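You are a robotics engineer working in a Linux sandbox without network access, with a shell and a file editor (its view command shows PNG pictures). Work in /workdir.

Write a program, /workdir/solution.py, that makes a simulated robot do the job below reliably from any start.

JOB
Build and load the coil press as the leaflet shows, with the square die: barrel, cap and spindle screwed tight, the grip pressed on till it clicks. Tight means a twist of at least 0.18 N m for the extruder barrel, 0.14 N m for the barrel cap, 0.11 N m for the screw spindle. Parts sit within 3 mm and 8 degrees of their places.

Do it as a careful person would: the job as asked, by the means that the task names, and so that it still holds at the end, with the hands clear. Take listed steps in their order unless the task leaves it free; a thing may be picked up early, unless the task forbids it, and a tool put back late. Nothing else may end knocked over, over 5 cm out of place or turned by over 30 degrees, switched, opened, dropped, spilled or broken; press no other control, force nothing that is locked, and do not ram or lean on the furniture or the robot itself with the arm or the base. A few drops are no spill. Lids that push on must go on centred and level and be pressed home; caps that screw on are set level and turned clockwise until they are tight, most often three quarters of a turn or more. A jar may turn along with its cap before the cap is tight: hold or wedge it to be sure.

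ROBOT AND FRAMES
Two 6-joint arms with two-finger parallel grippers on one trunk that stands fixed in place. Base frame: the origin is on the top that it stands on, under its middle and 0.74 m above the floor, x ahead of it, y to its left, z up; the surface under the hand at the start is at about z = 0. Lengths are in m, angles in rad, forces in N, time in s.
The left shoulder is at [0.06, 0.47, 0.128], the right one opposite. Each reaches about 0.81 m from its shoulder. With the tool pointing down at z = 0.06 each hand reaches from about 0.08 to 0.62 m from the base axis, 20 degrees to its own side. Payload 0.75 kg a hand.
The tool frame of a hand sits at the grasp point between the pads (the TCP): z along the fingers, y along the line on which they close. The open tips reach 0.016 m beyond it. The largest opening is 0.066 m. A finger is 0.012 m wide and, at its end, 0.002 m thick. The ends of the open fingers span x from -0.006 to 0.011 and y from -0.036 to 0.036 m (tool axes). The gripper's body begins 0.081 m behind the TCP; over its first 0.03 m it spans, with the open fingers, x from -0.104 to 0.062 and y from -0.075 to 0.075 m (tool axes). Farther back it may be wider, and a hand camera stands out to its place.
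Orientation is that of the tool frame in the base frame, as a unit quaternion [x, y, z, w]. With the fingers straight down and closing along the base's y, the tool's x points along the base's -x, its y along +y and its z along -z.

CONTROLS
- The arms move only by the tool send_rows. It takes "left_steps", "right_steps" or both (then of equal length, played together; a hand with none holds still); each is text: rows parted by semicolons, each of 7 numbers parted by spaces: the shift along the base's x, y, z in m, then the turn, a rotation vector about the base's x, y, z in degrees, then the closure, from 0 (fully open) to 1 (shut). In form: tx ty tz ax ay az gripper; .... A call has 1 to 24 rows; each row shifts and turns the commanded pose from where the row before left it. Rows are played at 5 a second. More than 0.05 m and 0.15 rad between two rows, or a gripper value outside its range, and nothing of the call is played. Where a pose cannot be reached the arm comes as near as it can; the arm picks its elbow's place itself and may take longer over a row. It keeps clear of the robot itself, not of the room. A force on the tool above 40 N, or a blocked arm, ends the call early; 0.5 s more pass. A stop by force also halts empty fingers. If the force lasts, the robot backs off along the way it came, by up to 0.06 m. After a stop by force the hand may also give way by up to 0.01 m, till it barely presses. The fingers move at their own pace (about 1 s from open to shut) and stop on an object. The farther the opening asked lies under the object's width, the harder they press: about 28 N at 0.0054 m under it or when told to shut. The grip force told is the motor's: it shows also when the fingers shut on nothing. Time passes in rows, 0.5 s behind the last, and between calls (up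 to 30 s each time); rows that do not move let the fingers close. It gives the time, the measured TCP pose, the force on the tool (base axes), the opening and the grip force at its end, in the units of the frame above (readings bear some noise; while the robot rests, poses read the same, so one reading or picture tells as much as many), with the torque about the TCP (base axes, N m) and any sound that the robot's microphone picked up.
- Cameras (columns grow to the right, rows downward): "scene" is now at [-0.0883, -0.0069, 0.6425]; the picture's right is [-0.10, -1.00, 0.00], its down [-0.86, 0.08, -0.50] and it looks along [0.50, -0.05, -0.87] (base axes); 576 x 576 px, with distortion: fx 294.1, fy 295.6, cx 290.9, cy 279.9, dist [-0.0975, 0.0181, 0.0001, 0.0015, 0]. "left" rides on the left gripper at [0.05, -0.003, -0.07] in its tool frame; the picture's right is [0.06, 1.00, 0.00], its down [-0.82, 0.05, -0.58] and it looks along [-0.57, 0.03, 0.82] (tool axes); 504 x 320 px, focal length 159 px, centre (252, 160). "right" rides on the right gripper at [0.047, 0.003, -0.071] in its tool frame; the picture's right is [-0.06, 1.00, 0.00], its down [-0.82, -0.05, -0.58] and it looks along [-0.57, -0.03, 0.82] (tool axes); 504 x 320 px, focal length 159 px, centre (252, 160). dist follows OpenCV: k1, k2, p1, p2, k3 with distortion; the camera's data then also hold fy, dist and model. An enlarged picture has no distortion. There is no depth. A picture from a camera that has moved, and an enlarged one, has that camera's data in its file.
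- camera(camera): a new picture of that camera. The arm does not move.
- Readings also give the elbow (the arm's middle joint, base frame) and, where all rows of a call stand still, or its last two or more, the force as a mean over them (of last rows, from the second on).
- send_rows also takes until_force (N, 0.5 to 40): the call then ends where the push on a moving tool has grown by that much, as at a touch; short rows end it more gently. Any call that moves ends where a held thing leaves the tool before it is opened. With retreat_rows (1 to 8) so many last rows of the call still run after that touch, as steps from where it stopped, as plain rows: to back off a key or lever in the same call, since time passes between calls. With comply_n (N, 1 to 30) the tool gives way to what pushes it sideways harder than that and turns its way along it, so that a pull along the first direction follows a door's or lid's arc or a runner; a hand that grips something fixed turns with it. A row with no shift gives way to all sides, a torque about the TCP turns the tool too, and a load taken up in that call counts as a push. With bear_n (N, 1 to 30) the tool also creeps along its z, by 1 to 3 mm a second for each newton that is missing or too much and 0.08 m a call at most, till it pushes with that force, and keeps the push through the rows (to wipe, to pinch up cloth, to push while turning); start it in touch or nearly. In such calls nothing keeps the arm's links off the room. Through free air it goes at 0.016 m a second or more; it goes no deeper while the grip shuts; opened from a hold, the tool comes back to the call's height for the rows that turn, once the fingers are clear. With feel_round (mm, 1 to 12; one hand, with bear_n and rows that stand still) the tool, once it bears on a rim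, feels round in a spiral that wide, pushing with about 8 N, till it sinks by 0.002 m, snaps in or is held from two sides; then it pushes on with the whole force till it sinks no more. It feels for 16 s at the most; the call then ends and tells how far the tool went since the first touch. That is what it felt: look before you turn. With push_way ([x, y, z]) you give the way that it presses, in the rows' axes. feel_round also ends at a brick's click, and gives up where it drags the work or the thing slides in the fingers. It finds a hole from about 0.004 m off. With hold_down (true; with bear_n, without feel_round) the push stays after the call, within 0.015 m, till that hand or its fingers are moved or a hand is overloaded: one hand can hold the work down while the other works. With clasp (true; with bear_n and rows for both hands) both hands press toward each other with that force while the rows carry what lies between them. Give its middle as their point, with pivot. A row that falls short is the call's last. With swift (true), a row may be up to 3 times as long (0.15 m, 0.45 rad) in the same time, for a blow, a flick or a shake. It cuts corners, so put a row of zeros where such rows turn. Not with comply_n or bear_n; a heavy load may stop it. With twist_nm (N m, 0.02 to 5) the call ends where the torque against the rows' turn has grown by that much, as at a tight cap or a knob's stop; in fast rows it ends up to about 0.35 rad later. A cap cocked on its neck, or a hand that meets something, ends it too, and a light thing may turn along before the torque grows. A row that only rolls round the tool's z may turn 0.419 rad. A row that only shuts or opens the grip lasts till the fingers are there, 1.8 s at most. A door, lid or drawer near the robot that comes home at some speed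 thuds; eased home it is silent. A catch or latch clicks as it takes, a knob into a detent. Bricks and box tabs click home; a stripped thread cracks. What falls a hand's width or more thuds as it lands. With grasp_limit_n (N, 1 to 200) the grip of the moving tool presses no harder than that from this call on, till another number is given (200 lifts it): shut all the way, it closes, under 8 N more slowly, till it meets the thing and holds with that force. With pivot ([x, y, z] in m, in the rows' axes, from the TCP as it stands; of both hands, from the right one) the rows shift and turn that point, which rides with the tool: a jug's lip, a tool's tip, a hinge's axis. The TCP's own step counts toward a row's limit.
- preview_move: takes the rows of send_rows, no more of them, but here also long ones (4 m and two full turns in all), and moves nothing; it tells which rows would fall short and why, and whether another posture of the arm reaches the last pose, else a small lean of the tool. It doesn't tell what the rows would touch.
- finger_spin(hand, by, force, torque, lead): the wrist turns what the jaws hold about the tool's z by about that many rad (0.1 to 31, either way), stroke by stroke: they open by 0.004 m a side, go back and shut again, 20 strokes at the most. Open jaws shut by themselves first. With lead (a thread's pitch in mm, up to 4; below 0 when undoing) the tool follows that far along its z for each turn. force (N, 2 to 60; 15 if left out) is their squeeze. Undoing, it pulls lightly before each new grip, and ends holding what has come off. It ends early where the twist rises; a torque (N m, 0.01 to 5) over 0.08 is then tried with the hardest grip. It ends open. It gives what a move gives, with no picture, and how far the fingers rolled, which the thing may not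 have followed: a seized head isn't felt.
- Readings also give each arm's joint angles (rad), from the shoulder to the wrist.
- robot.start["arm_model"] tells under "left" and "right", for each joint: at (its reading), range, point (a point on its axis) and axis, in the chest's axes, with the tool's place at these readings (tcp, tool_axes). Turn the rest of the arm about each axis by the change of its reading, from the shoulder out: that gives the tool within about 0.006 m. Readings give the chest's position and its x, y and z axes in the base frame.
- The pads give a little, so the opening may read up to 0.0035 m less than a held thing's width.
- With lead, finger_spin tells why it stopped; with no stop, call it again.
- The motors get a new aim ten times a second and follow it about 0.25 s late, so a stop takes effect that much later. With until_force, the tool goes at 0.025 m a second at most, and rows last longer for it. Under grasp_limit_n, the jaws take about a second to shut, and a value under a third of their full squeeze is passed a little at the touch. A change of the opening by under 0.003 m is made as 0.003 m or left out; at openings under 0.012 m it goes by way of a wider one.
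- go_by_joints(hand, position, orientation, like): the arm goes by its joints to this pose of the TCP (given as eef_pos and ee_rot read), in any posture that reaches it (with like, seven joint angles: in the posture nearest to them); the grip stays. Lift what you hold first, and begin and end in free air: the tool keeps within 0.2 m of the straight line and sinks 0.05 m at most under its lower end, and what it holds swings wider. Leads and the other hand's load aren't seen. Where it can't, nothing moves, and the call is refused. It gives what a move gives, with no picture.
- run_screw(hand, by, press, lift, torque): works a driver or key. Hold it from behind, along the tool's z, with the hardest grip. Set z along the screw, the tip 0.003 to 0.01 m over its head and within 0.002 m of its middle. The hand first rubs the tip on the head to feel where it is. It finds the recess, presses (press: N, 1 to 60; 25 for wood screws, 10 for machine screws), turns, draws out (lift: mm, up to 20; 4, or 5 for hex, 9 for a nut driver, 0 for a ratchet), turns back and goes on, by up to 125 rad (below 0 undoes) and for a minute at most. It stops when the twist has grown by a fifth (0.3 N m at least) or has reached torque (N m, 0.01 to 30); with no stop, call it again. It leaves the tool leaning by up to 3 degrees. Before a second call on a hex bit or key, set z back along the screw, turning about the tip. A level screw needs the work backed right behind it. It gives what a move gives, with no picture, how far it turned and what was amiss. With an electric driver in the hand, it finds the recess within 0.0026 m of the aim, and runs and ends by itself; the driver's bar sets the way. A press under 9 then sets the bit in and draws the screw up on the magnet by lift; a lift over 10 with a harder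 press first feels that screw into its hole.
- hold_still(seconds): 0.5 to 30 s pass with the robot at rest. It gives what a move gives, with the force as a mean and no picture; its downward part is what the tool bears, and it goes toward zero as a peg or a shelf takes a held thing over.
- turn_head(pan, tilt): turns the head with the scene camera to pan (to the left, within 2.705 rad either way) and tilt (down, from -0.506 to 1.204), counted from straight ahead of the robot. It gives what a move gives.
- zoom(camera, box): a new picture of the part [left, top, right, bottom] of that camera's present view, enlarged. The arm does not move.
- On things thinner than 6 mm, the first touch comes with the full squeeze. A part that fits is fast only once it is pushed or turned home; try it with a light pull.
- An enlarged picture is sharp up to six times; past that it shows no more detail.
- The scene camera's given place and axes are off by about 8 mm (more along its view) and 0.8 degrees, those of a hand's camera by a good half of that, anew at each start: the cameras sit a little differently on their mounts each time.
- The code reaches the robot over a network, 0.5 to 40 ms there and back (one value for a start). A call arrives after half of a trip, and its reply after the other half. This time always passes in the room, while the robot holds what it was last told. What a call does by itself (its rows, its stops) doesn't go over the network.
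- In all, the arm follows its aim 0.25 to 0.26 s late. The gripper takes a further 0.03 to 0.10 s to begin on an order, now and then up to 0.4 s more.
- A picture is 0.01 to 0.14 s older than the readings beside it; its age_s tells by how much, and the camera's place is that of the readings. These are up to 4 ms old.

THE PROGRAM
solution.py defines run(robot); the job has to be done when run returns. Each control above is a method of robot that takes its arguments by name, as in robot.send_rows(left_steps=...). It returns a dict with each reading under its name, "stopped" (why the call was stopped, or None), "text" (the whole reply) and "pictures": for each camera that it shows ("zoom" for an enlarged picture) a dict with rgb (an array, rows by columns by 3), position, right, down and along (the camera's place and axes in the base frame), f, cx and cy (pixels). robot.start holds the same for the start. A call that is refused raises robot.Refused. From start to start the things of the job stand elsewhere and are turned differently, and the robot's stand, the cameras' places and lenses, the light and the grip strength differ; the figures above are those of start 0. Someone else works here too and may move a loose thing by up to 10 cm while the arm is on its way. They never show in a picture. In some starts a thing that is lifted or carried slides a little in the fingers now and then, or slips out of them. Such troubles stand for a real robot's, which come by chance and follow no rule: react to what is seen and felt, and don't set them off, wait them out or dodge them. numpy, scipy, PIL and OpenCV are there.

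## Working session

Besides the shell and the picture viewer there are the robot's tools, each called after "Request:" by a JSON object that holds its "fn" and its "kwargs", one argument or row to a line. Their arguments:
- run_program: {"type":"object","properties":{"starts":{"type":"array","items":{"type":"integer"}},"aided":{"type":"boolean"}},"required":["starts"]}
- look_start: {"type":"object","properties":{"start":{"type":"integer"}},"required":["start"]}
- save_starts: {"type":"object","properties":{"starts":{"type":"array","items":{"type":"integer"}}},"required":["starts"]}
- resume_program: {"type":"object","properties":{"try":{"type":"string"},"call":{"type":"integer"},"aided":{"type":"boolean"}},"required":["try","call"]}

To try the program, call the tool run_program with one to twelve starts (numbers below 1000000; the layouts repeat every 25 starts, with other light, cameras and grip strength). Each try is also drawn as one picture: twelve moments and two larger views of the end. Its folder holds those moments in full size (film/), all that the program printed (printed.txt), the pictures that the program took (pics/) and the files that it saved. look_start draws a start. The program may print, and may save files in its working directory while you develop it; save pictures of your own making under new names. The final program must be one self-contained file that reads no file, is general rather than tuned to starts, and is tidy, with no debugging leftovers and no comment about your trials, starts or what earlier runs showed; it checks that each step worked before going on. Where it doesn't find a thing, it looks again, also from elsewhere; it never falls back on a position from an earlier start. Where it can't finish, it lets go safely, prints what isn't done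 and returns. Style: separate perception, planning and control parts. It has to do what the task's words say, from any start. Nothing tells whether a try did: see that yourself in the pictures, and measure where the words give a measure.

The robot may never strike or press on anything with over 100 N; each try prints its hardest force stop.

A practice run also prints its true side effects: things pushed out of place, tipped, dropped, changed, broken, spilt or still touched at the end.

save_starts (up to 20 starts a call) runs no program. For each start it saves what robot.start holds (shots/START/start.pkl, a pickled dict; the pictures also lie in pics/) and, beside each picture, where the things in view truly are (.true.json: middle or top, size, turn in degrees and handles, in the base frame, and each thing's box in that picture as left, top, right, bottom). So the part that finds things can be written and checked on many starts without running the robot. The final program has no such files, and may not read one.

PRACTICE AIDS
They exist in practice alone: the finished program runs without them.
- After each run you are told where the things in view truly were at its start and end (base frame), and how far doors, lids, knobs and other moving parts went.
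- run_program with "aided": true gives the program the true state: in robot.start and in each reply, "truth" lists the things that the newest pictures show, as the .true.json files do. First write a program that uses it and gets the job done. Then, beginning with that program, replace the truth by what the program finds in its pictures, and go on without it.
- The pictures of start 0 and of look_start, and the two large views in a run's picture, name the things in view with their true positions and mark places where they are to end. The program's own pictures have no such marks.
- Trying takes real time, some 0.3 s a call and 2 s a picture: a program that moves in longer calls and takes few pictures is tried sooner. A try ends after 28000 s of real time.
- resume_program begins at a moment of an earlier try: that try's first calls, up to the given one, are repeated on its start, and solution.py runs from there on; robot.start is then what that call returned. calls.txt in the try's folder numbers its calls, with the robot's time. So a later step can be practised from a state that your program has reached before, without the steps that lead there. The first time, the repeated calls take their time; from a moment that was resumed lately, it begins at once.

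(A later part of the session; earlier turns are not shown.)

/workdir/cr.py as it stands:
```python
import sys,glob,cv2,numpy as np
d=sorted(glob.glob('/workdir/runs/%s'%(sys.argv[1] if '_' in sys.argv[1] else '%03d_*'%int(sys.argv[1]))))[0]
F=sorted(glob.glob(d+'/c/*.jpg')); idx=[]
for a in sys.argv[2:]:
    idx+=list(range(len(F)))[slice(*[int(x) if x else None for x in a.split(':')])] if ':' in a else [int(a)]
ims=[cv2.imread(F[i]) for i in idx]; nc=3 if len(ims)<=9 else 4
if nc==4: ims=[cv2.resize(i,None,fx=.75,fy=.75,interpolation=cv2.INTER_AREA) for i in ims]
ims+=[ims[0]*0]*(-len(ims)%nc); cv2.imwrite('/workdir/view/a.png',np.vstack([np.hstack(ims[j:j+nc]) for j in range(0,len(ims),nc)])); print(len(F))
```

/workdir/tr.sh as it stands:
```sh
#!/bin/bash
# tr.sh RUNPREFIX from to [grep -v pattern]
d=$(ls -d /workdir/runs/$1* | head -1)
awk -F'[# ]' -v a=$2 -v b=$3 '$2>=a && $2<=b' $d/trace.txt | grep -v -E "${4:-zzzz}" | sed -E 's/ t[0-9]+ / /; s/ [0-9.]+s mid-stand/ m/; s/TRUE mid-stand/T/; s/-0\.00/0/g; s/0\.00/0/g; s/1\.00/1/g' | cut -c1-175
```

```bash
cd /workdir && ./tr.sh 060_start358 0 200 | grep -v "delivery\|foot" | head -70 | cut -c1-150
```

```text
#18   place ware board [195.6 -18.2 0.0](0 0 1) yaw 90
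#18   place leaflet [-12.5 -445.0 0.1](0 0 1) yaw -24
#18   place stand [178.9 -20.0 12.0](0 0 1) yaw 90
#18   place sealing ring [217.6 251.3 20.1](-0.01 0 1) yaw 0
#18   place strap die [125.5 131.2 18.6](0.03 -0.01 1) yaw 0
#18   place square die [126.1 200.6 19.4](-0.02 0.03 1) yaw -1
#18   place barrel cap [335.8 -166.6 4.5](0.34 0 0.94) yaw 0
#18   place terracotta clay plug [241.0 -208.4 11.3](-0.01 0 1) yaw 0
#18   place extruder piston [41.5 -182.0 0.8](-0.19 0.24 0.95) yaw 1
#18   place wooden block [270.0 -301.1 11.0](-0.02 0 1) yaw -0
#18   place white clay plug [142.6 -135.1 12.5](-0.32 0.16 0.93) yaw -0
#18   place extruder barrel [68.2 317.2 22.7](-0.82 -0.57 -0.03) yaw -58
#18   place screw spindle [309.0 -316.4 20.4](-0.22 0.97 0.14) yaw 11
#18   place round die [126.5 270.5 19.8](-0.03 0.01 1) yaw 0
#18   place black hand grip [197.1 -311.5 14.2](-0.07 0.04 1) yaw 0
#18 survey 43.3s
#23  c0 l stand [151.2 -31.5 22.0](0.11 0.03 0.99) e0.66 c0.79 s0.54 d [-23.9 -10.4 9.8] 0.4s
#26  c1 l stand [179.5 -20.9 13.6](0 0.01 1) e0.70 c0.72 s0.57 d [-0.6 1.0 1.4] 0.6s
#30  c2 l stand [177.9 -18.8 12.8](0.01 0 1) e0.71 c0.76 s0.56 d [-0.9 -0.2 -0.4] 0.7s
#33  c3 l stand [182.9 -20.0 15.4](-0.01 0.01 1) e0.77 c0.67 s0.60 d [3.3 -1.7 2.0] 0.8s
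#36  c4 l stand [177.9 -14.9 13.3](0 -0.01 1) e0.74 c0.70 s0.49 d [-1.1 0.5 0.3] 0.8s
#39  c5 l stand [179.7 -17.2 13.6](0 0.01 1) e0.79 c0.73 s0.62 d [0.6 -1.0 0.4] 0.8s
#41  c6 l stand [178.3 -16.8 13.2](0 0.01 1) e0.72 c0.72 s0.56 d [-0.6 -0.7 0.6] 0.8s
#41 by stand True
#41 calibrated left [ 0.86 -0.27  0.72 -6.83 -0.23 -1.15] [-0.1 -3.9 -0.3]
#41 >> Trouble: the right hand's views do not agree with each other.
#57   place ware board [195.1 -18.4 0.0](0 0 1) yaw 90
#57   place leaflet [-17.8 -535.2 -0.0](0 0 1) yaw -141
#57   place stand [178.9 -20.0 12.0](0 0 1) yaw 90
#57   place sealing ring [217.6 251.3 20.1](-0.01 0 1) yaw 0
#57   place strap die [125.5 131.2 18.6](0.03 -0.01 1) yaw 0
#57   place square die [126.1 200.6 19.4](-0.02 0.03 1) yaw -1
#57   place barrel cap [335.8 -166.6 4.5](0.34 0 0.94) yaw 0
#57   place terracotta clay plug [241.0 -208.4 11.3](-0.01 0 1) yaw 0
#57   place extruder piston [41.5 -182.0 0.8](-0.19 0.24 0.95) yaw 1
#57   place wooden block [270.0 -301.1 11.0](-0.02 0 1) yaw -0
#57   place white clay plug [142.6 -135.1 12.5](-0.32 0.16 0.93) yaw -0
#57   place extruder barrel [68.2 317.2 22.7](-0.82 -0.57 -0.03) yaw -58
#57   place screw spindle [309.0 -316.4 20.4](-0.22 0.97 0.14) yaw 11
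#57   place round die [126.5 270.5 19.8](-0.03 0.01 1) yaw 0
#57   place black hand grip [197.1 -311.5 14.2](-0.07 0.04 1) yaw 0
#57 survey 38.3s
#62  c7 l stand [179.0 -19.6 11.6](0 -0.01 1) e0.65 c0.77 s0.54 d [0.0 0.0 -0.4] 0.5s
#65  c8 l stand [179.9 -22.4 13.0](0 0 1) e0.71 c0.74 s0.58 d [-0.6 1.3 0.7] 0.6s
#69  c9 l stand [179.0 -22.9 12.8](0.01 0 1) e0.71 c0.76 s0.57 d [-0.9 -0.1 -0.4] 0.6s
#72  c10 l stand [182.3 -24.5 15.8](-0.01 0.02 1) e0.76 c0.67 s0.59 d [1.9 -1.9 2.4] 0.6s
#75  c11 l stand [178.7 -18.4 12.6](0 -0.01 1) e0.74 c0.72 s0.51 d [-1.0 0.7 -0.2] 0.7s
#78  c12 l stand [179.8 -20.1 13.2](0 0.01 1) e0.80 c0.73 s0.61 d [0.1 -0.2 -0.1] 0.9s
#80  c13 l stand [179.3 -20.5 13.4](0 0.01 1) e0.72 c0.72 s0.56 d [-0.3 -0.8 0.8] 0.7s
#80 by stand True
#80 calibrated left [ 0.76 -0.28  0.68 -6.82 -0.16 -1.11] [-1.0 -4.2 -0.5]
#80 >> Trouble: the right hand's views do not agree with each other.
#96   place ware board [197.3 -18.1 0.0](0 0 1) yaw 90
#96   place leaflet [-34.6 -438.3 0.1](0 0 1) yaw -19
#96   place stand [178.9 -20.0 12.0](0 0 1) yaw 90
#96   place sealing ring [217.6 251.3 20.1](-0.01 0 1) yaw 0
#96   place strap die [125.5 131.2 18.6](0.03 -0.01 1) yaw 0
#96   place square die [126.1 200.6 19.4](-0.02 0.03 1) yaw -1
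#96   place barrel cap [335.8 -166.6 4.5](0.34 0 0.94) yaw 0
#96   place terracotta clay plug [241.0 -208.4 11.3](-0.01 0 1) yaw 0
#96   place extruder piston [41.5 -182.0 0.8](-0.19 0.24 0.95) yaw 1
#96   place wooden block [270.0 -301.1 11.0](-0.02 0 1) yaw -0
#96   place white clay plug [142.6 -135.1 12.5](-0.32 0.16 0.93) yaw -0
#96   place extruder barrel [68.2 317.2 22.7](-0.82 -0.57 -0.03) yaw -58
#96   place screw spindle [309.0 -316.4 20.4](-0.22 0.97 0.14) yaw 11
#96   place round die [126.5 270.5 19.8](-0.03 0.01 1) yaw 0
#96   place black hand grip [197.1 -311.5 14.2](-0.07 0.04 1) yaw 0
#96 survey 42.0s
#101  c14 l stand [178.7 -20.3 11.9](0 0 1) e0.65 c0.77 s0.53 d [-0.0 -0.4 -0.1] 0.4s
#104  c15 l stand [180.2 -20.6 12.6](-0.01 0 1) e0.70 c0.73 s0.57 d [-0.2 1.0 0.5] 0.4s
```

View /workdir/runs/060_start358/survey18.jpg

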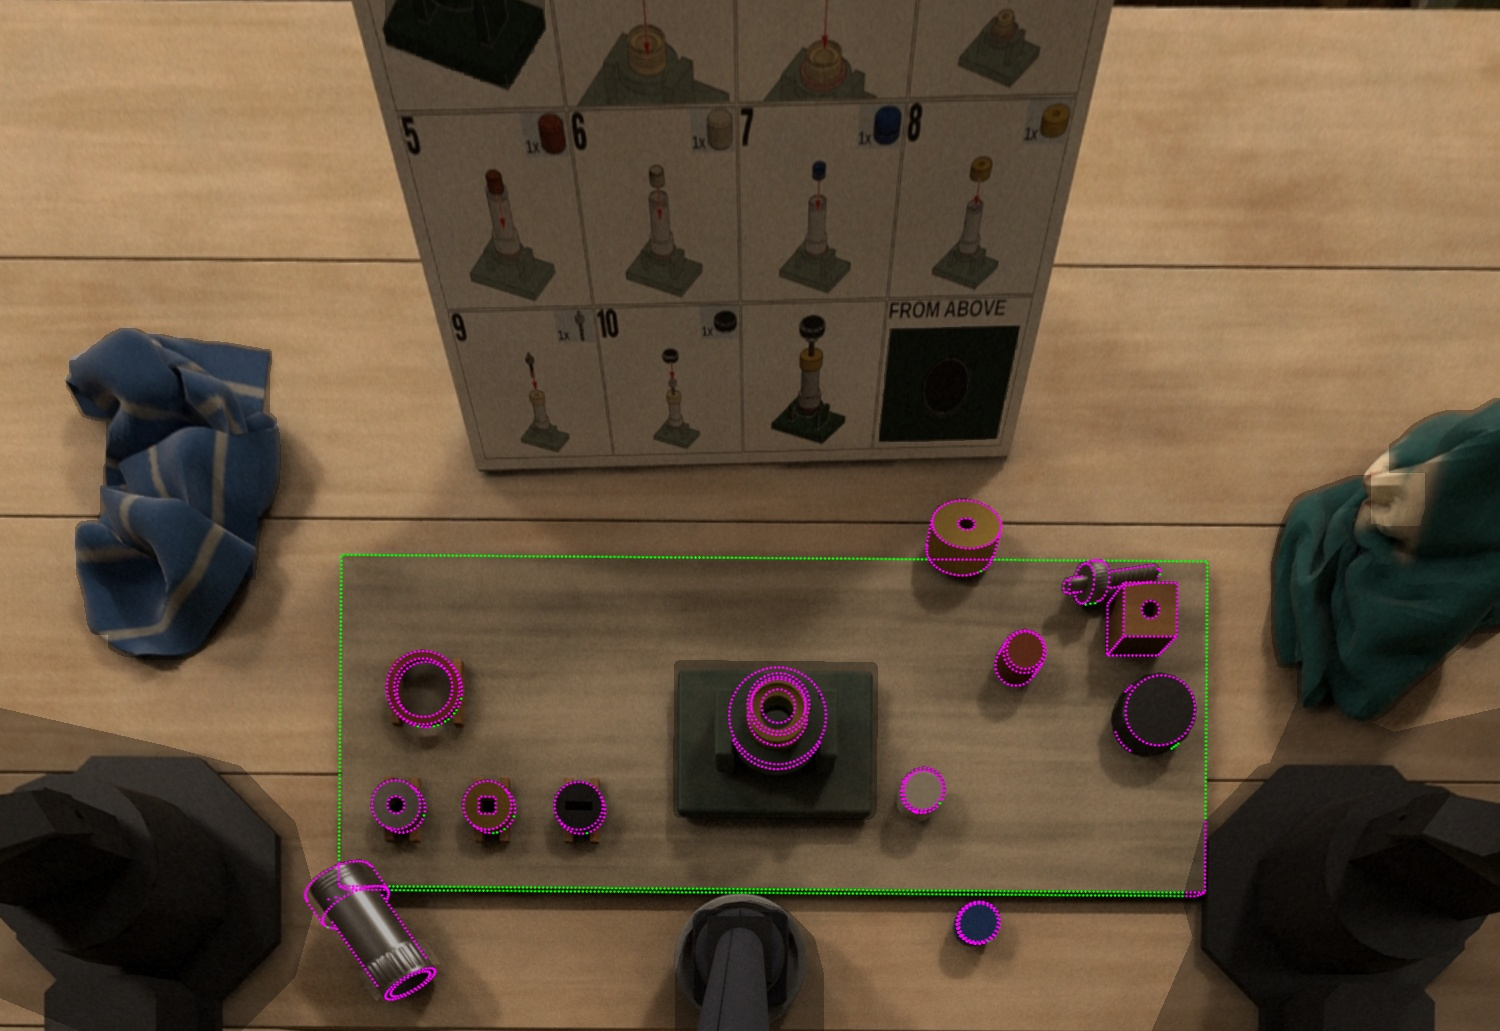

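```bash
cd /workdir && grep "place leaflet" runs/060*/trace.txt runs/055*/trace.txt | awk '{print $1,$5,$6,$7,$10,$11}' | sed 's/trace.txt//' | awk -F: '!s[$1]++' ; ./tr.sh 060_start309 225 400 | grep -v "place \|foot" | head -60 | cut -c1-190
```

```text
runs/060_start244/:#17 [203.0 -71.7 -1.3](-0.00 yaw 97
runs/060_start301/:#18 [220.6 -83.9 -1.9](-0.00 yaw 92
runs/060_start309/:#18 [231.3 -54.5 0.5](-0.00 yaw 89
runs/060_start324/:#17 [212.8 9.5 -1.4](0.00 yaw 85
runs/060_start326/:#18 [219.1 -75.6 -0.9](0.00 yaw 91
runs/060_start335/:#18 [216.1 -128.9 1.4](0.00 yaw 101
runs/060_start337/:#18 [240.7 -28.6 0.8](0.00 yaw 91
runs/060_start339/:#17 [214.6 -31.8 1.1](0.01 yaw 97
runs/060_start342/:#18 [250.1 -29.8 1.0](-0.00 yaw 89
runs/060_start356/:#18 [228.8 -19.3 -1.3](-0.00 yaw 79
runs/060_start358/:#18 [-12.5 -445.0 0.1](0.00 yaw -24
runs/060_start365/:#18 [222.8 -82.7 0.5](-0.00 yaw 88
runs/055_start223/:#17 [216.5 -45.7 -1.5](0.00 yaw 77
runs/055_start224/:#17 [220.5 20.8 -1.3](0.00 yaw 86
runs/055_start227/:#17 [252.9 -34.6 1.3](0.00 yaw 93
runs/055_start229/:#18 [221.4 -84.7 1.0](0.00 yaw 92
runs/055_start230/:#18 [232.6 -82.2 1.7](0.00 yaw 90
runs/055_start233/:#18 [488.7 17.3 0.9](-0.00 yaw -91
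runs/055_start235/:#18 [206.2 -123.7 0.8](0.00 yaw 102
runs/055_start238/:#18 [485.9 11.3 0.4](0.00 yaw -84
runs/055_start239/:#17 [216.7 -26.6 0.6](0.00 yaw 96
runs/055_start240/:#18 [221.5 -88.8 0.7](0.00 yaw 88
runs/055_start242/:#18 [263.7 -29.6 0.1](-0.00 yaw 90
runs/055_start244/:#17 [205.8 -72.5 0.7](-0.01 yaw 98
#226 stroke 86 deg v0 Mz 0.43 op 41.4 F18 
#231 stroke 86 deg v0 Mz 0.30 op 40.5 F16 
#232  c39 r ruder barrel [543.3 -65.3 66.5](0 0.01 1) e0.84 c1 s0.82 d [1.4 1.8 0.3] m [1.4 1.8 102.3] T [0.0 0.0 102.0] y32 t0
#232   on press [1.4 -1.4 54.8](0.01 0 1) yaw -91
#235 STOP stopped in row 9 (right hand): the torque grew by the amount asked; the commanded pose is now the measured one
#237 stroke 86 deg v1 Mz -0.07 op 40.8 F17 TWIST
#241 STOP stopped in row 4 (right hand): the torque grew by the amount asked; the commanded pose is now the measured one
#243 stroke 86 deg v1 Mz -0.17 op 40.2 F15 TWIST
#244  c40 r ruder barrel [543.3 -65.1 67.0](0 0.01 1) e0.82 c1 s0.81 d [0.5 1.0 0.8] m [0.5 1.0 102.8] T [0.0 0.0 102.0] y32 t0
#244   on press [0.6 -0.5 55.3](0.01 0 1) yaw -91
#244 >> The extruder barrel is down and turns no more under a twist of 0.23 N m.
#246 >> The extruder barrel is in place.
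#246 checkpoint 3 call 246
#246 ===== terracotta clay plug wall 770
#246   delivery l cost 2.3 0.6s
#246   delivery r cost inf 0.9s
#252  c41 l ta clay plug [365.3 86.7 -5.8](-0.11 -0.23 0.97) e0.52 c0.99 s0.48 d [-14.5 -5.4 -6.7] m [-179.3 149.0 -5.9] T [-168.0 153.0 5.0] y-84 t29
#253  c42 l ta clay plug [362.5 81.7 -3.4](0 0 1) e0.45 c0.98 s0.33 d [-1.4 -2.3 2.9] m [-180.7 146.8 -3.0] T [-168.0 153.0 5.0] y-84 t29
#253   delivery l cost 2.9 0.5s
#253   ferry left 1.4 s cost 1.9
#253 PICK l terracotta clay plug cost 1.9 lean 24 tool [-0.26 -0.32 -0.91] -> [428.6 14.4 12.0](0 0 1)
#257  c43 l ta clay plug [375.3 78.2 3.3](-0.24 0.11 0.97) e0.36 c1 s0.36 d [9.9 -1.8 3.8] m [-170.7 144.7 3.2] T [-168.0 153.0 5.0] y-84 t29
#257 >> Trouble: the terracotta clay plug does not lie as it was seen.
#257 SEARCH terracotta clay plug
#265 survey 36.3s
#265   delivery l cost 2.5 0.8s
#265   delivery r cost inf 2.2s
#269  c44 l ta clay plug [366.2 85.9 -5.4](-0.15 -0.19 0.97) e0.54 c0.97 s0.49 d [-13.4 -4.6 -6.4] m [-178.7 148.6 -5.5] T [-168.0 153.0 5.0] y-84 t29
#270  c45 l ta clay plug [363.3 81.8 -5.4](0 0 1) e0.42 c0.98 s0.35 d [-1.1 -1.7 0.4] m [-179.9 146.9 -5.1] T [-168.0 153.0 5.0] y-84 t29
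#270   delivery l cost 2.9 0.8s
#270   ferry left 2.2 s cost 1.9
#270 PICK l terracotta clay plug cost 1.9 lean 24 tool [-0.38 -0.14 -0.91] -> [428.6 14.4 12.0](0 0 1)
#275  c46 l ta clay plug [372.2 78.4 2.7](-0.13 0.08 0.99) e0.32 c1 s0.28 d [7.4 -1.8 3.6] m [-172.5 144.5 2.9] T [-168.0 153.0 5.0] y-84 t29
#275 >> Trouble: the terracotta clay plug does not lie as it was seen.
#275 SEARCH terracotta clay plug
#283 survey 30.3s
#283   delivery l cost 3.1 0.4s
#283   delivery r cost inf 1.2s
#287  c47 l ta clay plug [363.3 81.7 -6.1](-0.01 0.01 1) e0.56 c0.97 s0.51 d [-14.5 -6.3 -6.9] m [-180.0 146.9 -5.8] T [-168.0 153.0 5.0] y-84 t29
#287   delivery l cost 2.9 0.5s
#287   ferry left 1.5 s cost 1.9
#287 PICK l terracotta clay plug cost 1.9 lean -20 tool [-0.3  -0.17 -0.94] -> [428.6 14.4 12.0](0 0 1)
#290  c48 l ta clay plug [369.3 79.0 2.9](-0.15 0.09 0.99) e0.48 c1 s0.41 d [4.4 -1.1 3.7] m [-175.6 145.2 3.1] T [-168.0 153.0 5.0] y-84 t29
#290 >> Trouble: the terracotta clay plug does not lie as it was seen.
#290 SEARCH terracotta clay plug
#298 survey 31.6s
#298   delivery l cost 3.1 0.7s
#298   delivery r cost inf 1.7s
#302  c49 l ta clay plug [365.9 85.7 -5.5](-0.14 -0.17 0.98) e0.51 c0.97 s0.50 d [-13.4 -4.6 -6.5] m [-178.9 148.7 -5.5] T [-168.0 153.0 5.0] y-84 t29
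#303  c50 l ta clay plug [363.1 82.1 -5.2](0 0 1) e0.42 c0.97 s0.35 d [-1.1 -1.5 0.6] m [-180.0 147.2 -4.9] T [-168.0 153.0 5.0] y-84 t29
#303   delivery l cost 2.9 0.9s
#303   ferry left 3.1 s cost 1.9
#303 PICK l terracotta clay plug cost 1.9 lean 15 tool [-0.26  0.04 -0.97] -> [428.6 14.4 12.0](0 0 1)
#308  c51 l ta clay plug [359.9 82.8 4.5](0.04 -0.05 1) e0.29 c1 s0.28 d [-2.8 0.6 5.5] m [-182.8 147.3 4.8] T [-168.0 153.0 5.0] y-84 t29
#308 >> Trouble: the terracotta clay plug does not lie as it was seen.
#308 SEARCH terracotta clay plug
#317 survey 28.9s
#317   delivery l cost 3.1 0.4s
#317   delivery r cost inf 1.2s
#321  c52 l ta clay plug [365.9 88.1 -4.1](-0.14 -0.31 0.94) e0.54 c0.99 s0.51 d [-13.5 -3.8 -5.5] m [-178.9 149.5 -4.4] T [-168.0 153.0 5.0] y-84 t29
```

View /workdir/runs/060_start309/survey265.jpg

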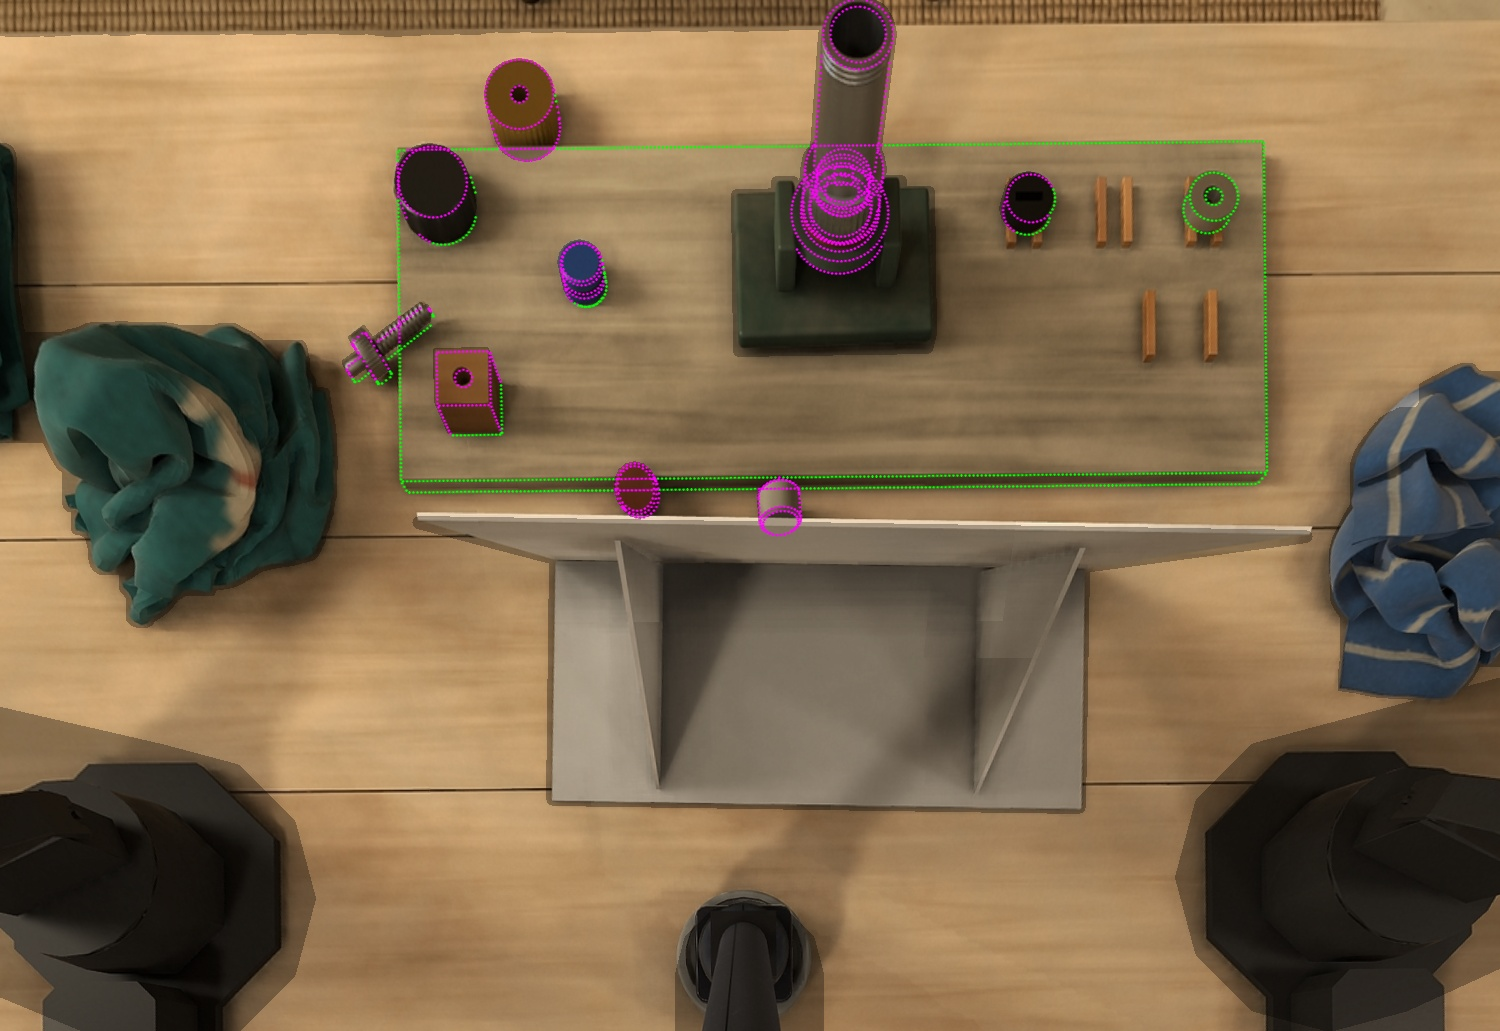

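```bash
cd /workdir && python cr.py 060_start309 41 42 43 44 46 47 48 51 && ./tr.sh 060_start309 380 900 | grep -v "place \|foot" | head -60 | cut -c1-170
```

```text
137
#387 survey 23.8s
#387   delivery l cost 3.8 0.7s
#387   delivery r cost inf 1.1s
#391  c64 l ta clay plug [365.9 86.0 -5.3](-0.14 -0.21 0.97) e0.54 c0.98 s0.49 d [-13.6 -4.7 -6.2] m [-178.9 148.6 -5.4] T [-168.0 153.0 5.0] y-84 t29
#392  c65 l ta clay plug [363.0 81.6 -5.9](0 0 1) e0.42 c0.98 s0.31 d [-1.3 -1.9 -0.1] m [-180.2 146.7 -5.5] T [-168.0 153.0 5.0] y-84 t29
#392   delivery l cost 3.6 0.8s
#392   ferry left 2.0 s cost 2.0
#392 PICK l terracotta clay plug cost 2.0 lean -20 tool [-0.34 -0.   -0.94] -> [428.6 14.4 12.0](0 0 1)
#395  c66 l ta clay plug [375.4 80.1 6.2](-0.46 0.04 0.89) e0.87 c1 s0.87 d [6.9 -0.5 5.9] m [-173.3 145.6 5.2] T [-168.0 153.0 5.0] y-84 t29
#395 lies otherwise
#395   delivery l cost 3.7 0.6s
#395   ferry left 2.4 s cost 2.2
#395 PICK l terracotta clay plug cost 2.2 lean -20 tool [ 0.13 -0.01 -0.99] -> [428.6 14.4 12.0](0 0 1)
#398  c67 l ta clay plug [374.1 82.2 4.9](-0.47 0.02 0.88) e0.93 c1 s0.93 d [-1.3 1.9 -1.4] m [-174.6 147.5 3.8] T [-168.0 153.0 5.0] y-84 t29
#401 shut 200 op 30.3 F 31
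#403  c68 l ta clay plug [376.0 82.2 46.8](-0.46 0.01 0.89) e0.88 c1 s0.72 d [0.6 -0.3 -0.2] m [-172.6 147.5 45.8] T [-167.0 152.0 47.0] y-84 t29
#403 held [-4.8 0.3 28.7](0.33 -0.01 -0.94) op 0.0303
#403 picked held [-4.8 0.3 28.7](0.33 -0.01 -0.94) op 0.0303
#403 LAY l terracotta clay plug [428.6 14.4 12.0](0 0 1)
#406  c69 l ta clay plug [430.1 16.7 53.8](0 0.02 1) e0.93 c1 s0.76 d [0.0 0.1 -0.1] m [-113.1 82.0 54.2] T [-111.0 86.0 54.0] y20 t1
#406 held [-5.0 0.2 28.7](0.33 0 -0.94) op 0.0303
#410   delivery l cost 2.5 0.3s
#410   delivery r cost 0.7 0.2s
#417  c70 r ta clay plug [432.1 18.8 11.6](0 0 1) e0.91 c0.98 s0.89 d [2.9 5.2 -1.0] m [-111.1 83.9 11.9] T [-112.0 82.0 12.0] y20 t0
#417   delivery r cost 0.7 0.3s
#417 PICK r terracotta clay plug cost 0.7 lean 40 tool [-0.    0.64 -0.77] -> [543.1 -65.1 161.7](0 0 1)
#421  c71 r ta clay plug [432.0 17.9 11.1](0 0 1) e0.81 c1 s0.82 d [-0.1 -0.9 -0.5] m [-111.1 83.0 11.4] T [-112.0 82.0 12.0] y20 t0
#426 shut 200 op 30.3 F 31
#428  c72 r ta clay plug [433.9 18.0 53.0](-0.01 0.01 1) e0.89 c1 s0.73 d [-0.1 -0.2 -0.1] m [-109.3 83.3 53.3] T [-110.0 83.0 54.0] y20 t1
#428 held [16.5 -0.1 26.4](-0.66 0 -0.76) op 0.0303
#428 picked held [16.5 -0.1 26.4](-0.66 0 -0.76) op 0.0303
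#430  c73 r stand [542.1 -64.7 12.7](0 0 1) e0.82 c1 s0.80 d [-0.9 0.3 1.0] 0.4s
#432  c74 r ta clay plug [543.4 -67.0 180.7](0 0 1) e0.85 c1 s0.71 d [-0.1 -0.1 -0.1] m [0.9 -2.0 180.0] T [0.0 -3.0 181.0] y-29 t0
#432 held [16.6 -0.1 26.3](-0.66 0 -0.75) op 0.0303
#432 LEAD r terracotta clay plug lean 41 stretch 0.86 [0.0 0.0]
#437 led in 0 [0.2 -0.9 136.9] tilt 0.01 F [16. 15.  4.] op 30.3
#438  c75 r ta clay plug [543.1 -65.3 149.9](0.04 0.01 1) e0.89 c1 s0.61 d [0.7 0.7 0.3] m [0.9 -0.1 149.2] T [0.0 -1.0 150.0] y-34 t2
#438   on press [-0.2 -0.5 137.3](0.01 -0.04 1) yaw -140
#444  c76 r ta clay plug [543.4 -63.7 85.1](0 0 1) e0.69 c1 s0.68 d [0.8 1.3 -1.6] m [0.8 1.3 84.4] T [1.0 0.0 86.0] y-34 t0
#444   on press [1.3 -0.8 72.4](0 0 1) yaw -0
#444 >> The terracotta clay plug is in place.
#444 checkpoint 4 call 444
#444 ===== white clay plug wall 1815
#444   delivery l cost inf 0.6s
#444   delivery r cost inf 1.0s
#448  c77 r te clay plug [350.5 -22.1 15.5](1 0.03 0) e0.73 c0.78 s0.60 d [-2.4 1.5 3.3] m [-180.1 43.3 2.8] T [-181.0 43.0 4.0] y-88 t90
#449  c78 r round die [369.2 -11.7 -7.5](0.01 -0.21 0.98) e0.25 c1 s0.25 d [2.2 11.9 -15.4] 0.2s
#449   delivery r cost inf 0.8s
#449   ferry right 195.1 s cost inf
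#455  c79 l te clay plug [343.9 -28.8 16.5](1 0.02 -0.02) e0.80 c0.91 s0.73 d [-6.7 -6.8 0.8] m [-186.7 36.5 3.6] T [-181.0 43.0 4.0] y-88 t90
#456  c80 l round die [356.0 -28.1 10.0](0.04 -0.04 1) e0.24 c1 s0.25 d [-10.8 -3.7 2.2] m [-186.4 36.8 1.8] T [47.0 -290.0 11.0] y90 t0
#456   delivery l cost inf 0.7s
#456   ferry left 88.3 s cost inf
#456 >> Trouble: no hand can take the white clay plug as it lies.
#456   delivery l cost inf 0.6s
#456   delivery r cost inf 1.2s
#462  c81 r te clay plug [350.6 -22.3 15.5](1 0.03 0) e0.79 c0.75 s0.65 d [6.8 6.6 -0.8] m [-180.0 43.1 2.8] T [-181.0 43.0 4.0] y-88 t90
#463  c82 r round die [368.4 -13.8 -4.6](0.03 -0.16 0.99) e0.23 c1 s0.22 d [1.5 10.1 -12.5] 0.2s
#463   delivery r cost inf 1.5s
#463   ferry right 205.3 s cost inf
```

View /workdir/view/a.png

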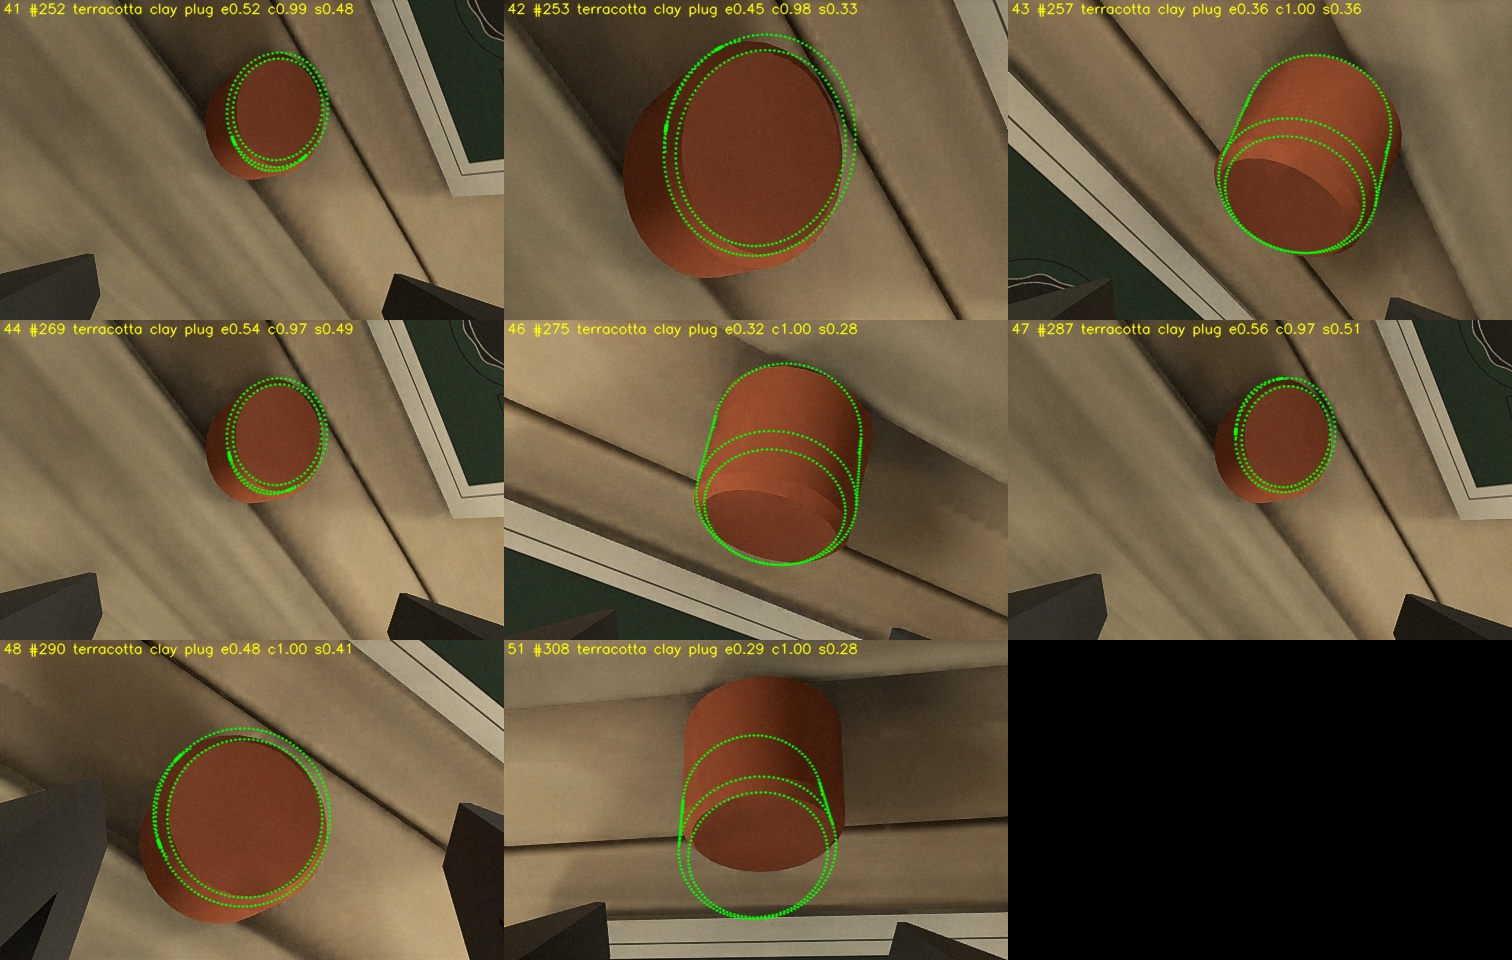

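```bash
cd /workdir && grep "place round die\|place white" runs/060_start309/trace.txt | cut -c1-110 | head -20; ./tr.sh 060_start339 115 200 | grep -v "place \|foot" | head -34 | cut -c1-170; grep "place .*barrel \[" runs/060_start339/trace.txt
```

```text
#18 t20   place round die [590.9 -354.7 19.8](0.00 -0.00 1.00) yaw 0
#18 t20   place white clay plug [353.0 -24.1 11.9](1.00 0.07 0.03) yaw -80
#265 t579   place round die [590.9 -354.7 19.8](0.00 -0.00 1.00) yaw 0
#265 t579   place white clay plug [353.0 -24.1 11.9](1.00 0.07 0.03) yaw -80
#283 t646   place round die [366.3 -24.5 7.6](0.14 -0.01 0.99) yaw 0
#283 t646   place white clay plug [353.0 -24.1 11.9](1.00 0.07 0.03) yaw -80
#298 t699   place round die [757.3 -156.6 8.2](-0.04 0.11 0.99) yaw 0
#298 t699   place white clay plug [353.0 -24.1 11.9](1.00 0.07 0.03) yaw -80
#317 t770   place round die [754.7 -228.3 8.3](0.05 0.08 1.00) yaw -0
#317 t770   place white clay plug [353.0 -24.1 11.9](1.00 0.07 0.03) yaw -80
#334 t834   place round die [366.4 -24.6 7.8](0.18 -0.04 0.98) yaw 0
#334 t834   place white clay plug [353.0 -24.1 11.9](1.00 0.07 0.03) yaw -80
#351 t892   place round die [754.8 -228.2 8.2](0.04 0.08 1.00) yaw -0
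#351 t892   place white clay plug [353.0 -24.1 11.9](1.00 0.07 0.03) yaw -80
#369 t958   place round die [366.3 -24.6 7.9](0.16 -0.01 0.99) yaw 0
#369 t958   place white clay plug [353.0 -24.1 11.9](1.00 0.07 0.03) yaw -80
#387 t1024   place round die [366.3 -24.6 7.9](0.16 -0.01 0.99) yaw 0
#387 t1024   place white clay plug [353.0 -24.1 11.9](1.00 0.07 0.03) yaw -80
#118 led in 0 [-0.2 0.2 65.0] tilt 0 F [15. 11.  0.] op 35.9
#119  c26 r square die [545.3 -69.4 77.1](0 -0.01 1) e0.81 c1 s0.57 d [0.1 0.2 0.2] m [-0.1 0.4 69.7] T [0.0 1.0 70.0] y90 t1
#119   on press [0.4 0.1 65.2](-0.01 0 1) yaw -91
#124  c27 r square die [544.9 -69.7 77.0](0.01 0 1) e0.88 c1 s0.88 d [-0.6 0.2 0.1] m [-0.6 0.2 69.6] T [0.0 1.0 70.0] y90 t0
#124   on press [0.2 0.6 65.1](0 -0.01 1) yaw -1
#124 >> The square die is in place.
#124 checkpoint 2 call 124
#124 ===== extruder barrel wall 495
#124   delivery l cost inf 0.1s
#124   delivery r cost 1.4 0.5s
#127  c28 r ruder barrel [362.8 -224.7 33.4](0.91 -0.42 -0.01) e0.74 c0.95 s0.65 d [-0.1 0.8 -0.7] m [-139.6 -175.0 20.9] T [-138.0 -175.0 20.0] y65 t90
#127   delivery r cost 1.4 0.6s
#127 PICK r extruder barrel cost 1.4 lean 46 tool [-0.66  0.24 -0.71] -> [545.5 -69.8 79.9](0 0 1)
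#130  c29 r ruder barrel [367.3 -211.7 39.8](0.90 -0.42 0.14) e0.18 c1 s0.18 d [4.1 13.3 13.5] m [-135.5 -161.7 34.4] T [-225.0 -186.0 13.0] y-62 t95
#130 >> Trouble: the extruder barrel does not lie as it was seen.
#130 SEARCH extruder barrel
#138 survey 42.7s
#138   delivery l cost inf 0.1s
#138   delivery r cost inf 0.9s
#142  c30 r ruder barrel [277.6 -276.4 28.6](0.89 0.45 -0.08) e0.73 c0.98 s0.75 d [-0.9 2.4 -0.2] m [-225.6 -185.2 13.0] T [-225.0 -186.0 13.0] y-62 t95
#142   delivery r cost inf 1.5s
#142   ferry right 25.1 s cost inf
#148  c31 l ruder barrel [278.8 -277.4 32.9](0.89 0.45 -0.09) e0.64 c0.96 s0.53 d [1.2 -1.2 3.6] m [-224.4 -186.4 16.6] T [-225.0 -186.0 13.0] y-62 t95
#148   delivery l cost inf 0.1s
#148   ferry left 0.4 s cost inf
#148 >> Trouble: no hand can take the extruder barrel as it lies.
#148   delivery l cost inf 0.1s
#148   delivery r cost inf 0.7s
#154  c32 r ruder barrel [277.8 -276.2 28.6](0.89 0.45 -0.07) e0.70 c0.97 s0.70 d [-0.4 2.5 -2.2] m [-225.4 -185.1 13.2] T [-225.0 -186.0 13.0] y-62 t95
#154   delivery r cost inf 1.4s
#154   ferry right 34.5 s cost inf
#160  c33 l ruder barrel [278.9 -277.7 33.2](0.89 0.45 -0.09) e0.64 c0.94 s0.53 d [1.0 -1.6 3.6] m [-224.3 -186.6 16.8] T [-225.0 -186.0 13.0] y-62 t95
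#160   delivery l cost inf 0.1s
#160   ferry left 0.7 s cost inf
#17 t14   place extruder barrel [362.7 -225.9 34.5](0.91 -0.42 -0.02) yaw 68
#138 t317   place extruder barrel [278.8 -279.2 29.1](0.88 0.46 -0.09) yaw -71
```

View /workdir/runs/060_start339/survey138.jpg

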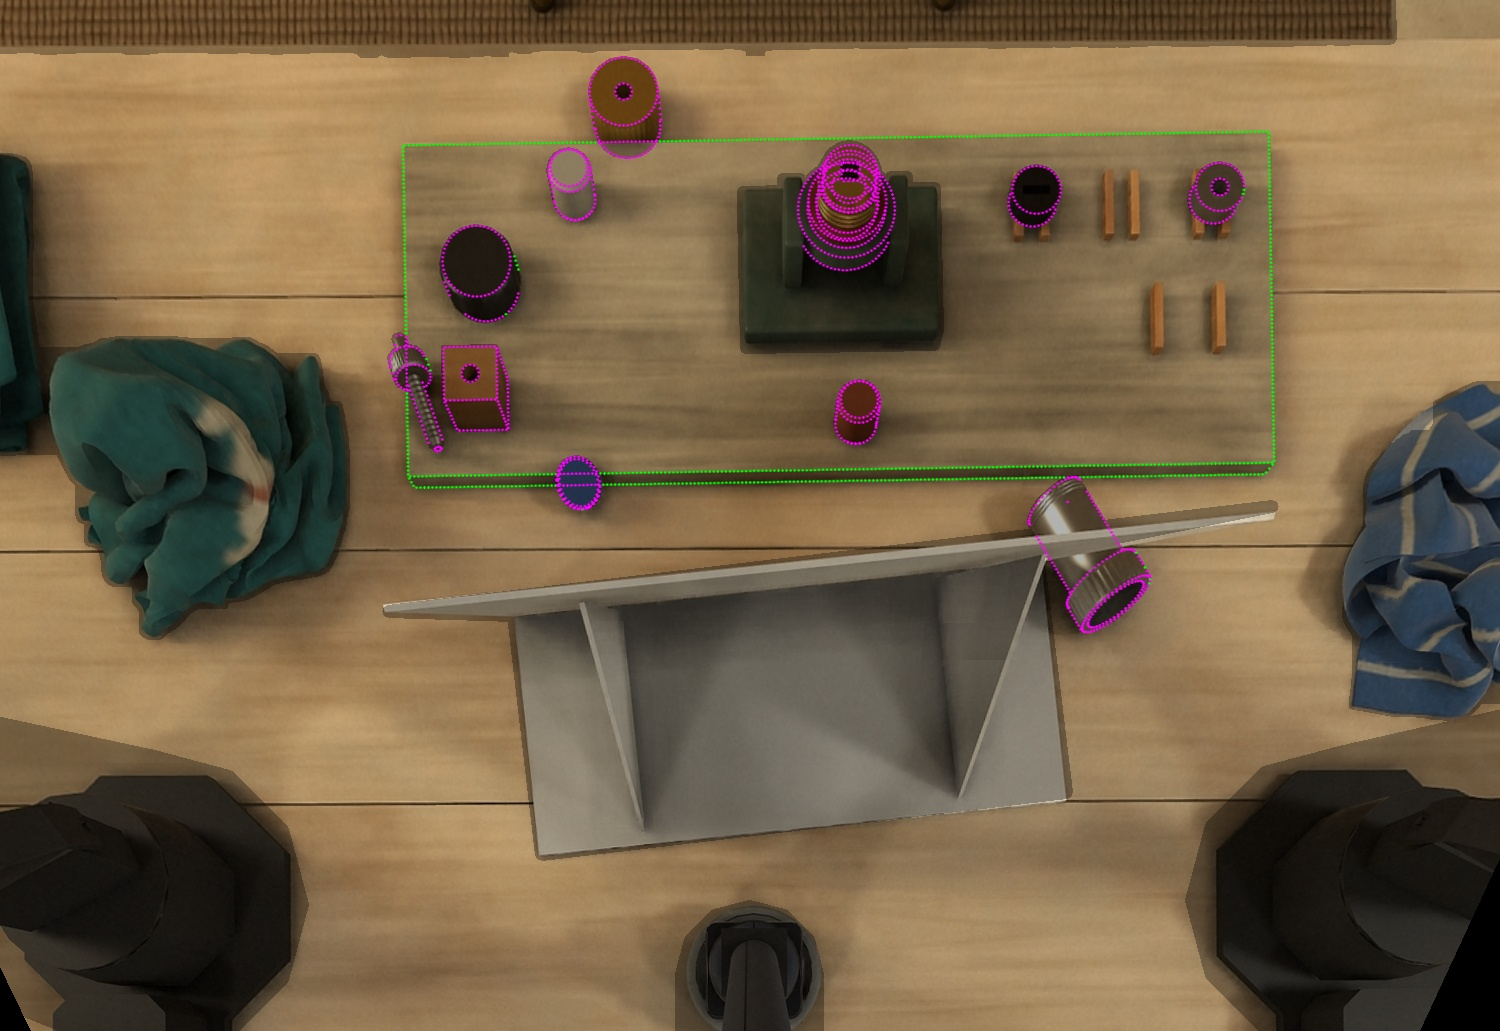

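```bash
cd /workdir && cat exp/h4.py | head -50; ls runs/060_start358/pics | head -24; ls runs | sed 's/_.*//' | uniq -c | tail -22 | tr '\n' ' '; df -h /workdir | tail -1
```

```text
import sys; sys.path.insert(0,'/workdir/src')
from dv import *
ims=[]; import prog; SC=[]; _s=prog.scan
def sc(v,p,*a):
    r=_s(v,p,*a); SC.append((p,r)); return r
prog.scan=sc
for s in (0,3,8,10,15,17):
    v0=pickle.load(open(f'runs/033_start{s}/table.pkl','rb'))
    T={t['name']:t for t in json.load(open(f'shots/{s}/pics/000_scene.true.json'))['things']}
    t=time.time()
    lo,hi=(-0.02,-0.6),(0.8,0.6)
    v=overhead([v0],lo,hi); c=overhead([v0],lo,hi,0.003)
    Lp=find_leaflet(c)
    for u in (v,c):
        for f in leaflet_faces(Lp): u.hide(f,3)
    B=find_flat(c,BOARD.shape,np.array([.39,0,0]),.33); B=locate(v,BOARD.shape,None,[B.pose],.005); 
    eye=v0.pose.p; R=turn_onto(B.pose.axis,Z); fix=Pose().turned(R,eye); fix=fix.shifted(-fix(B.pose.p)[2]*Z); v0.pose=fix@v0.pose; Bp=fix@B.pose
    v=overhead([v0],lo,hi); c=overhead([v0],lo,hi,0.003)
    floor=lambda p: BOARD.height*bool((np.abs(Bp.inv(p)[:2])<BOARD.shape.bounds[1][:2]).all())
    Lp=find_leaflet(c)
    for f in leaflet_faces(Lp): v.hide(f,6)
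    S=find_stand(v,STAND.shape,floor)
    v.hide_body(STAND.shape,S.pose)
    for y in (-.47,.47): v.hide(np.array([[.05,y,z]+r*heading(a) for a in around(12) for z,r in ((0,.125),(.2,.07))]))
    v.hide(np.array([[x,0,0]+.056*heading(a) for a in around(12) for x in (0,-.15)]))
    v.hide_mask(find_cloths(v)|find_floor(v)); t1=time.time(); free=v.free.copy()
    SC.clear(); pl=find_parts(v,ORDER+BYSTANDERS,floor); t2=time.time(); v.free=free
    e0=S.pose.p-T['extruder stand']['centre']; e0[2]=0
    print(s,'stand',e0*1000,'board',(Bp.p-T['coil press ware board']['centre']-e0)[:2]*1000,'leaf',(Lp.p-T['coil press leaflet']['centre']-e0)[:2]*1000,'t %.0f %.0f'%(t1-t,t2-t1))
    im=draw(v,BOARD.shape,Bp,k=.6); o=[]
    im[cv2.resize(free,im.shape[1::-1])==0]//=2
    for p in ORDER+BYSTANDERS:
        if p in pl: draw(v,p.shape,pl[p],im,.6)
        o.append('%s %s %.2f'%(p.name.split()[-1][:4],np.round((p.middle(pl[p])-e0-T[p.name]['centre'])*1000).astype(int) if p in pl and p.name in T else p in pl,judge(v,p.shape,p.colour,pl[p]).score if p in pl else 0))
    print('   ','; '.join(o))
    ims.append(im)
    for p,r in SC:
        if p in (BARREL,SPINDLE): print('      ',p.name[-6:],[(int(1000*norm(p.middle(x.pose)-e0-T[p.name]['centre'])),round(x.score,2)) for x in r])
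mont(ims,2)
000_left.json
000_left.png
000_right.json
000_right.png
000_scene.json
000_scene.png
002_scene.json
002_scene.png
009_zoom.json
009_zoom.png
010_zoom.json
010_zoom.png
011_zoom.json
011_zoom.png
012_zoom.json
012_zoom.png
013_zoom.json
013_zoom.png
014_zoom.json
014_zoom.png
015_zoom.json
015_zoom.png
017_zoom.json
017_zoom.png
      1 035       1 036       1 037       1 038       1 039       1 040       1 041       1 042       1 043       1 044       1 045       1 046       2 047       1 048       6 049       6 050       6 051       1 052      12 053      12 054      12 055      12 060 /dev/vda        252G  9.7G   72G  12% /
```

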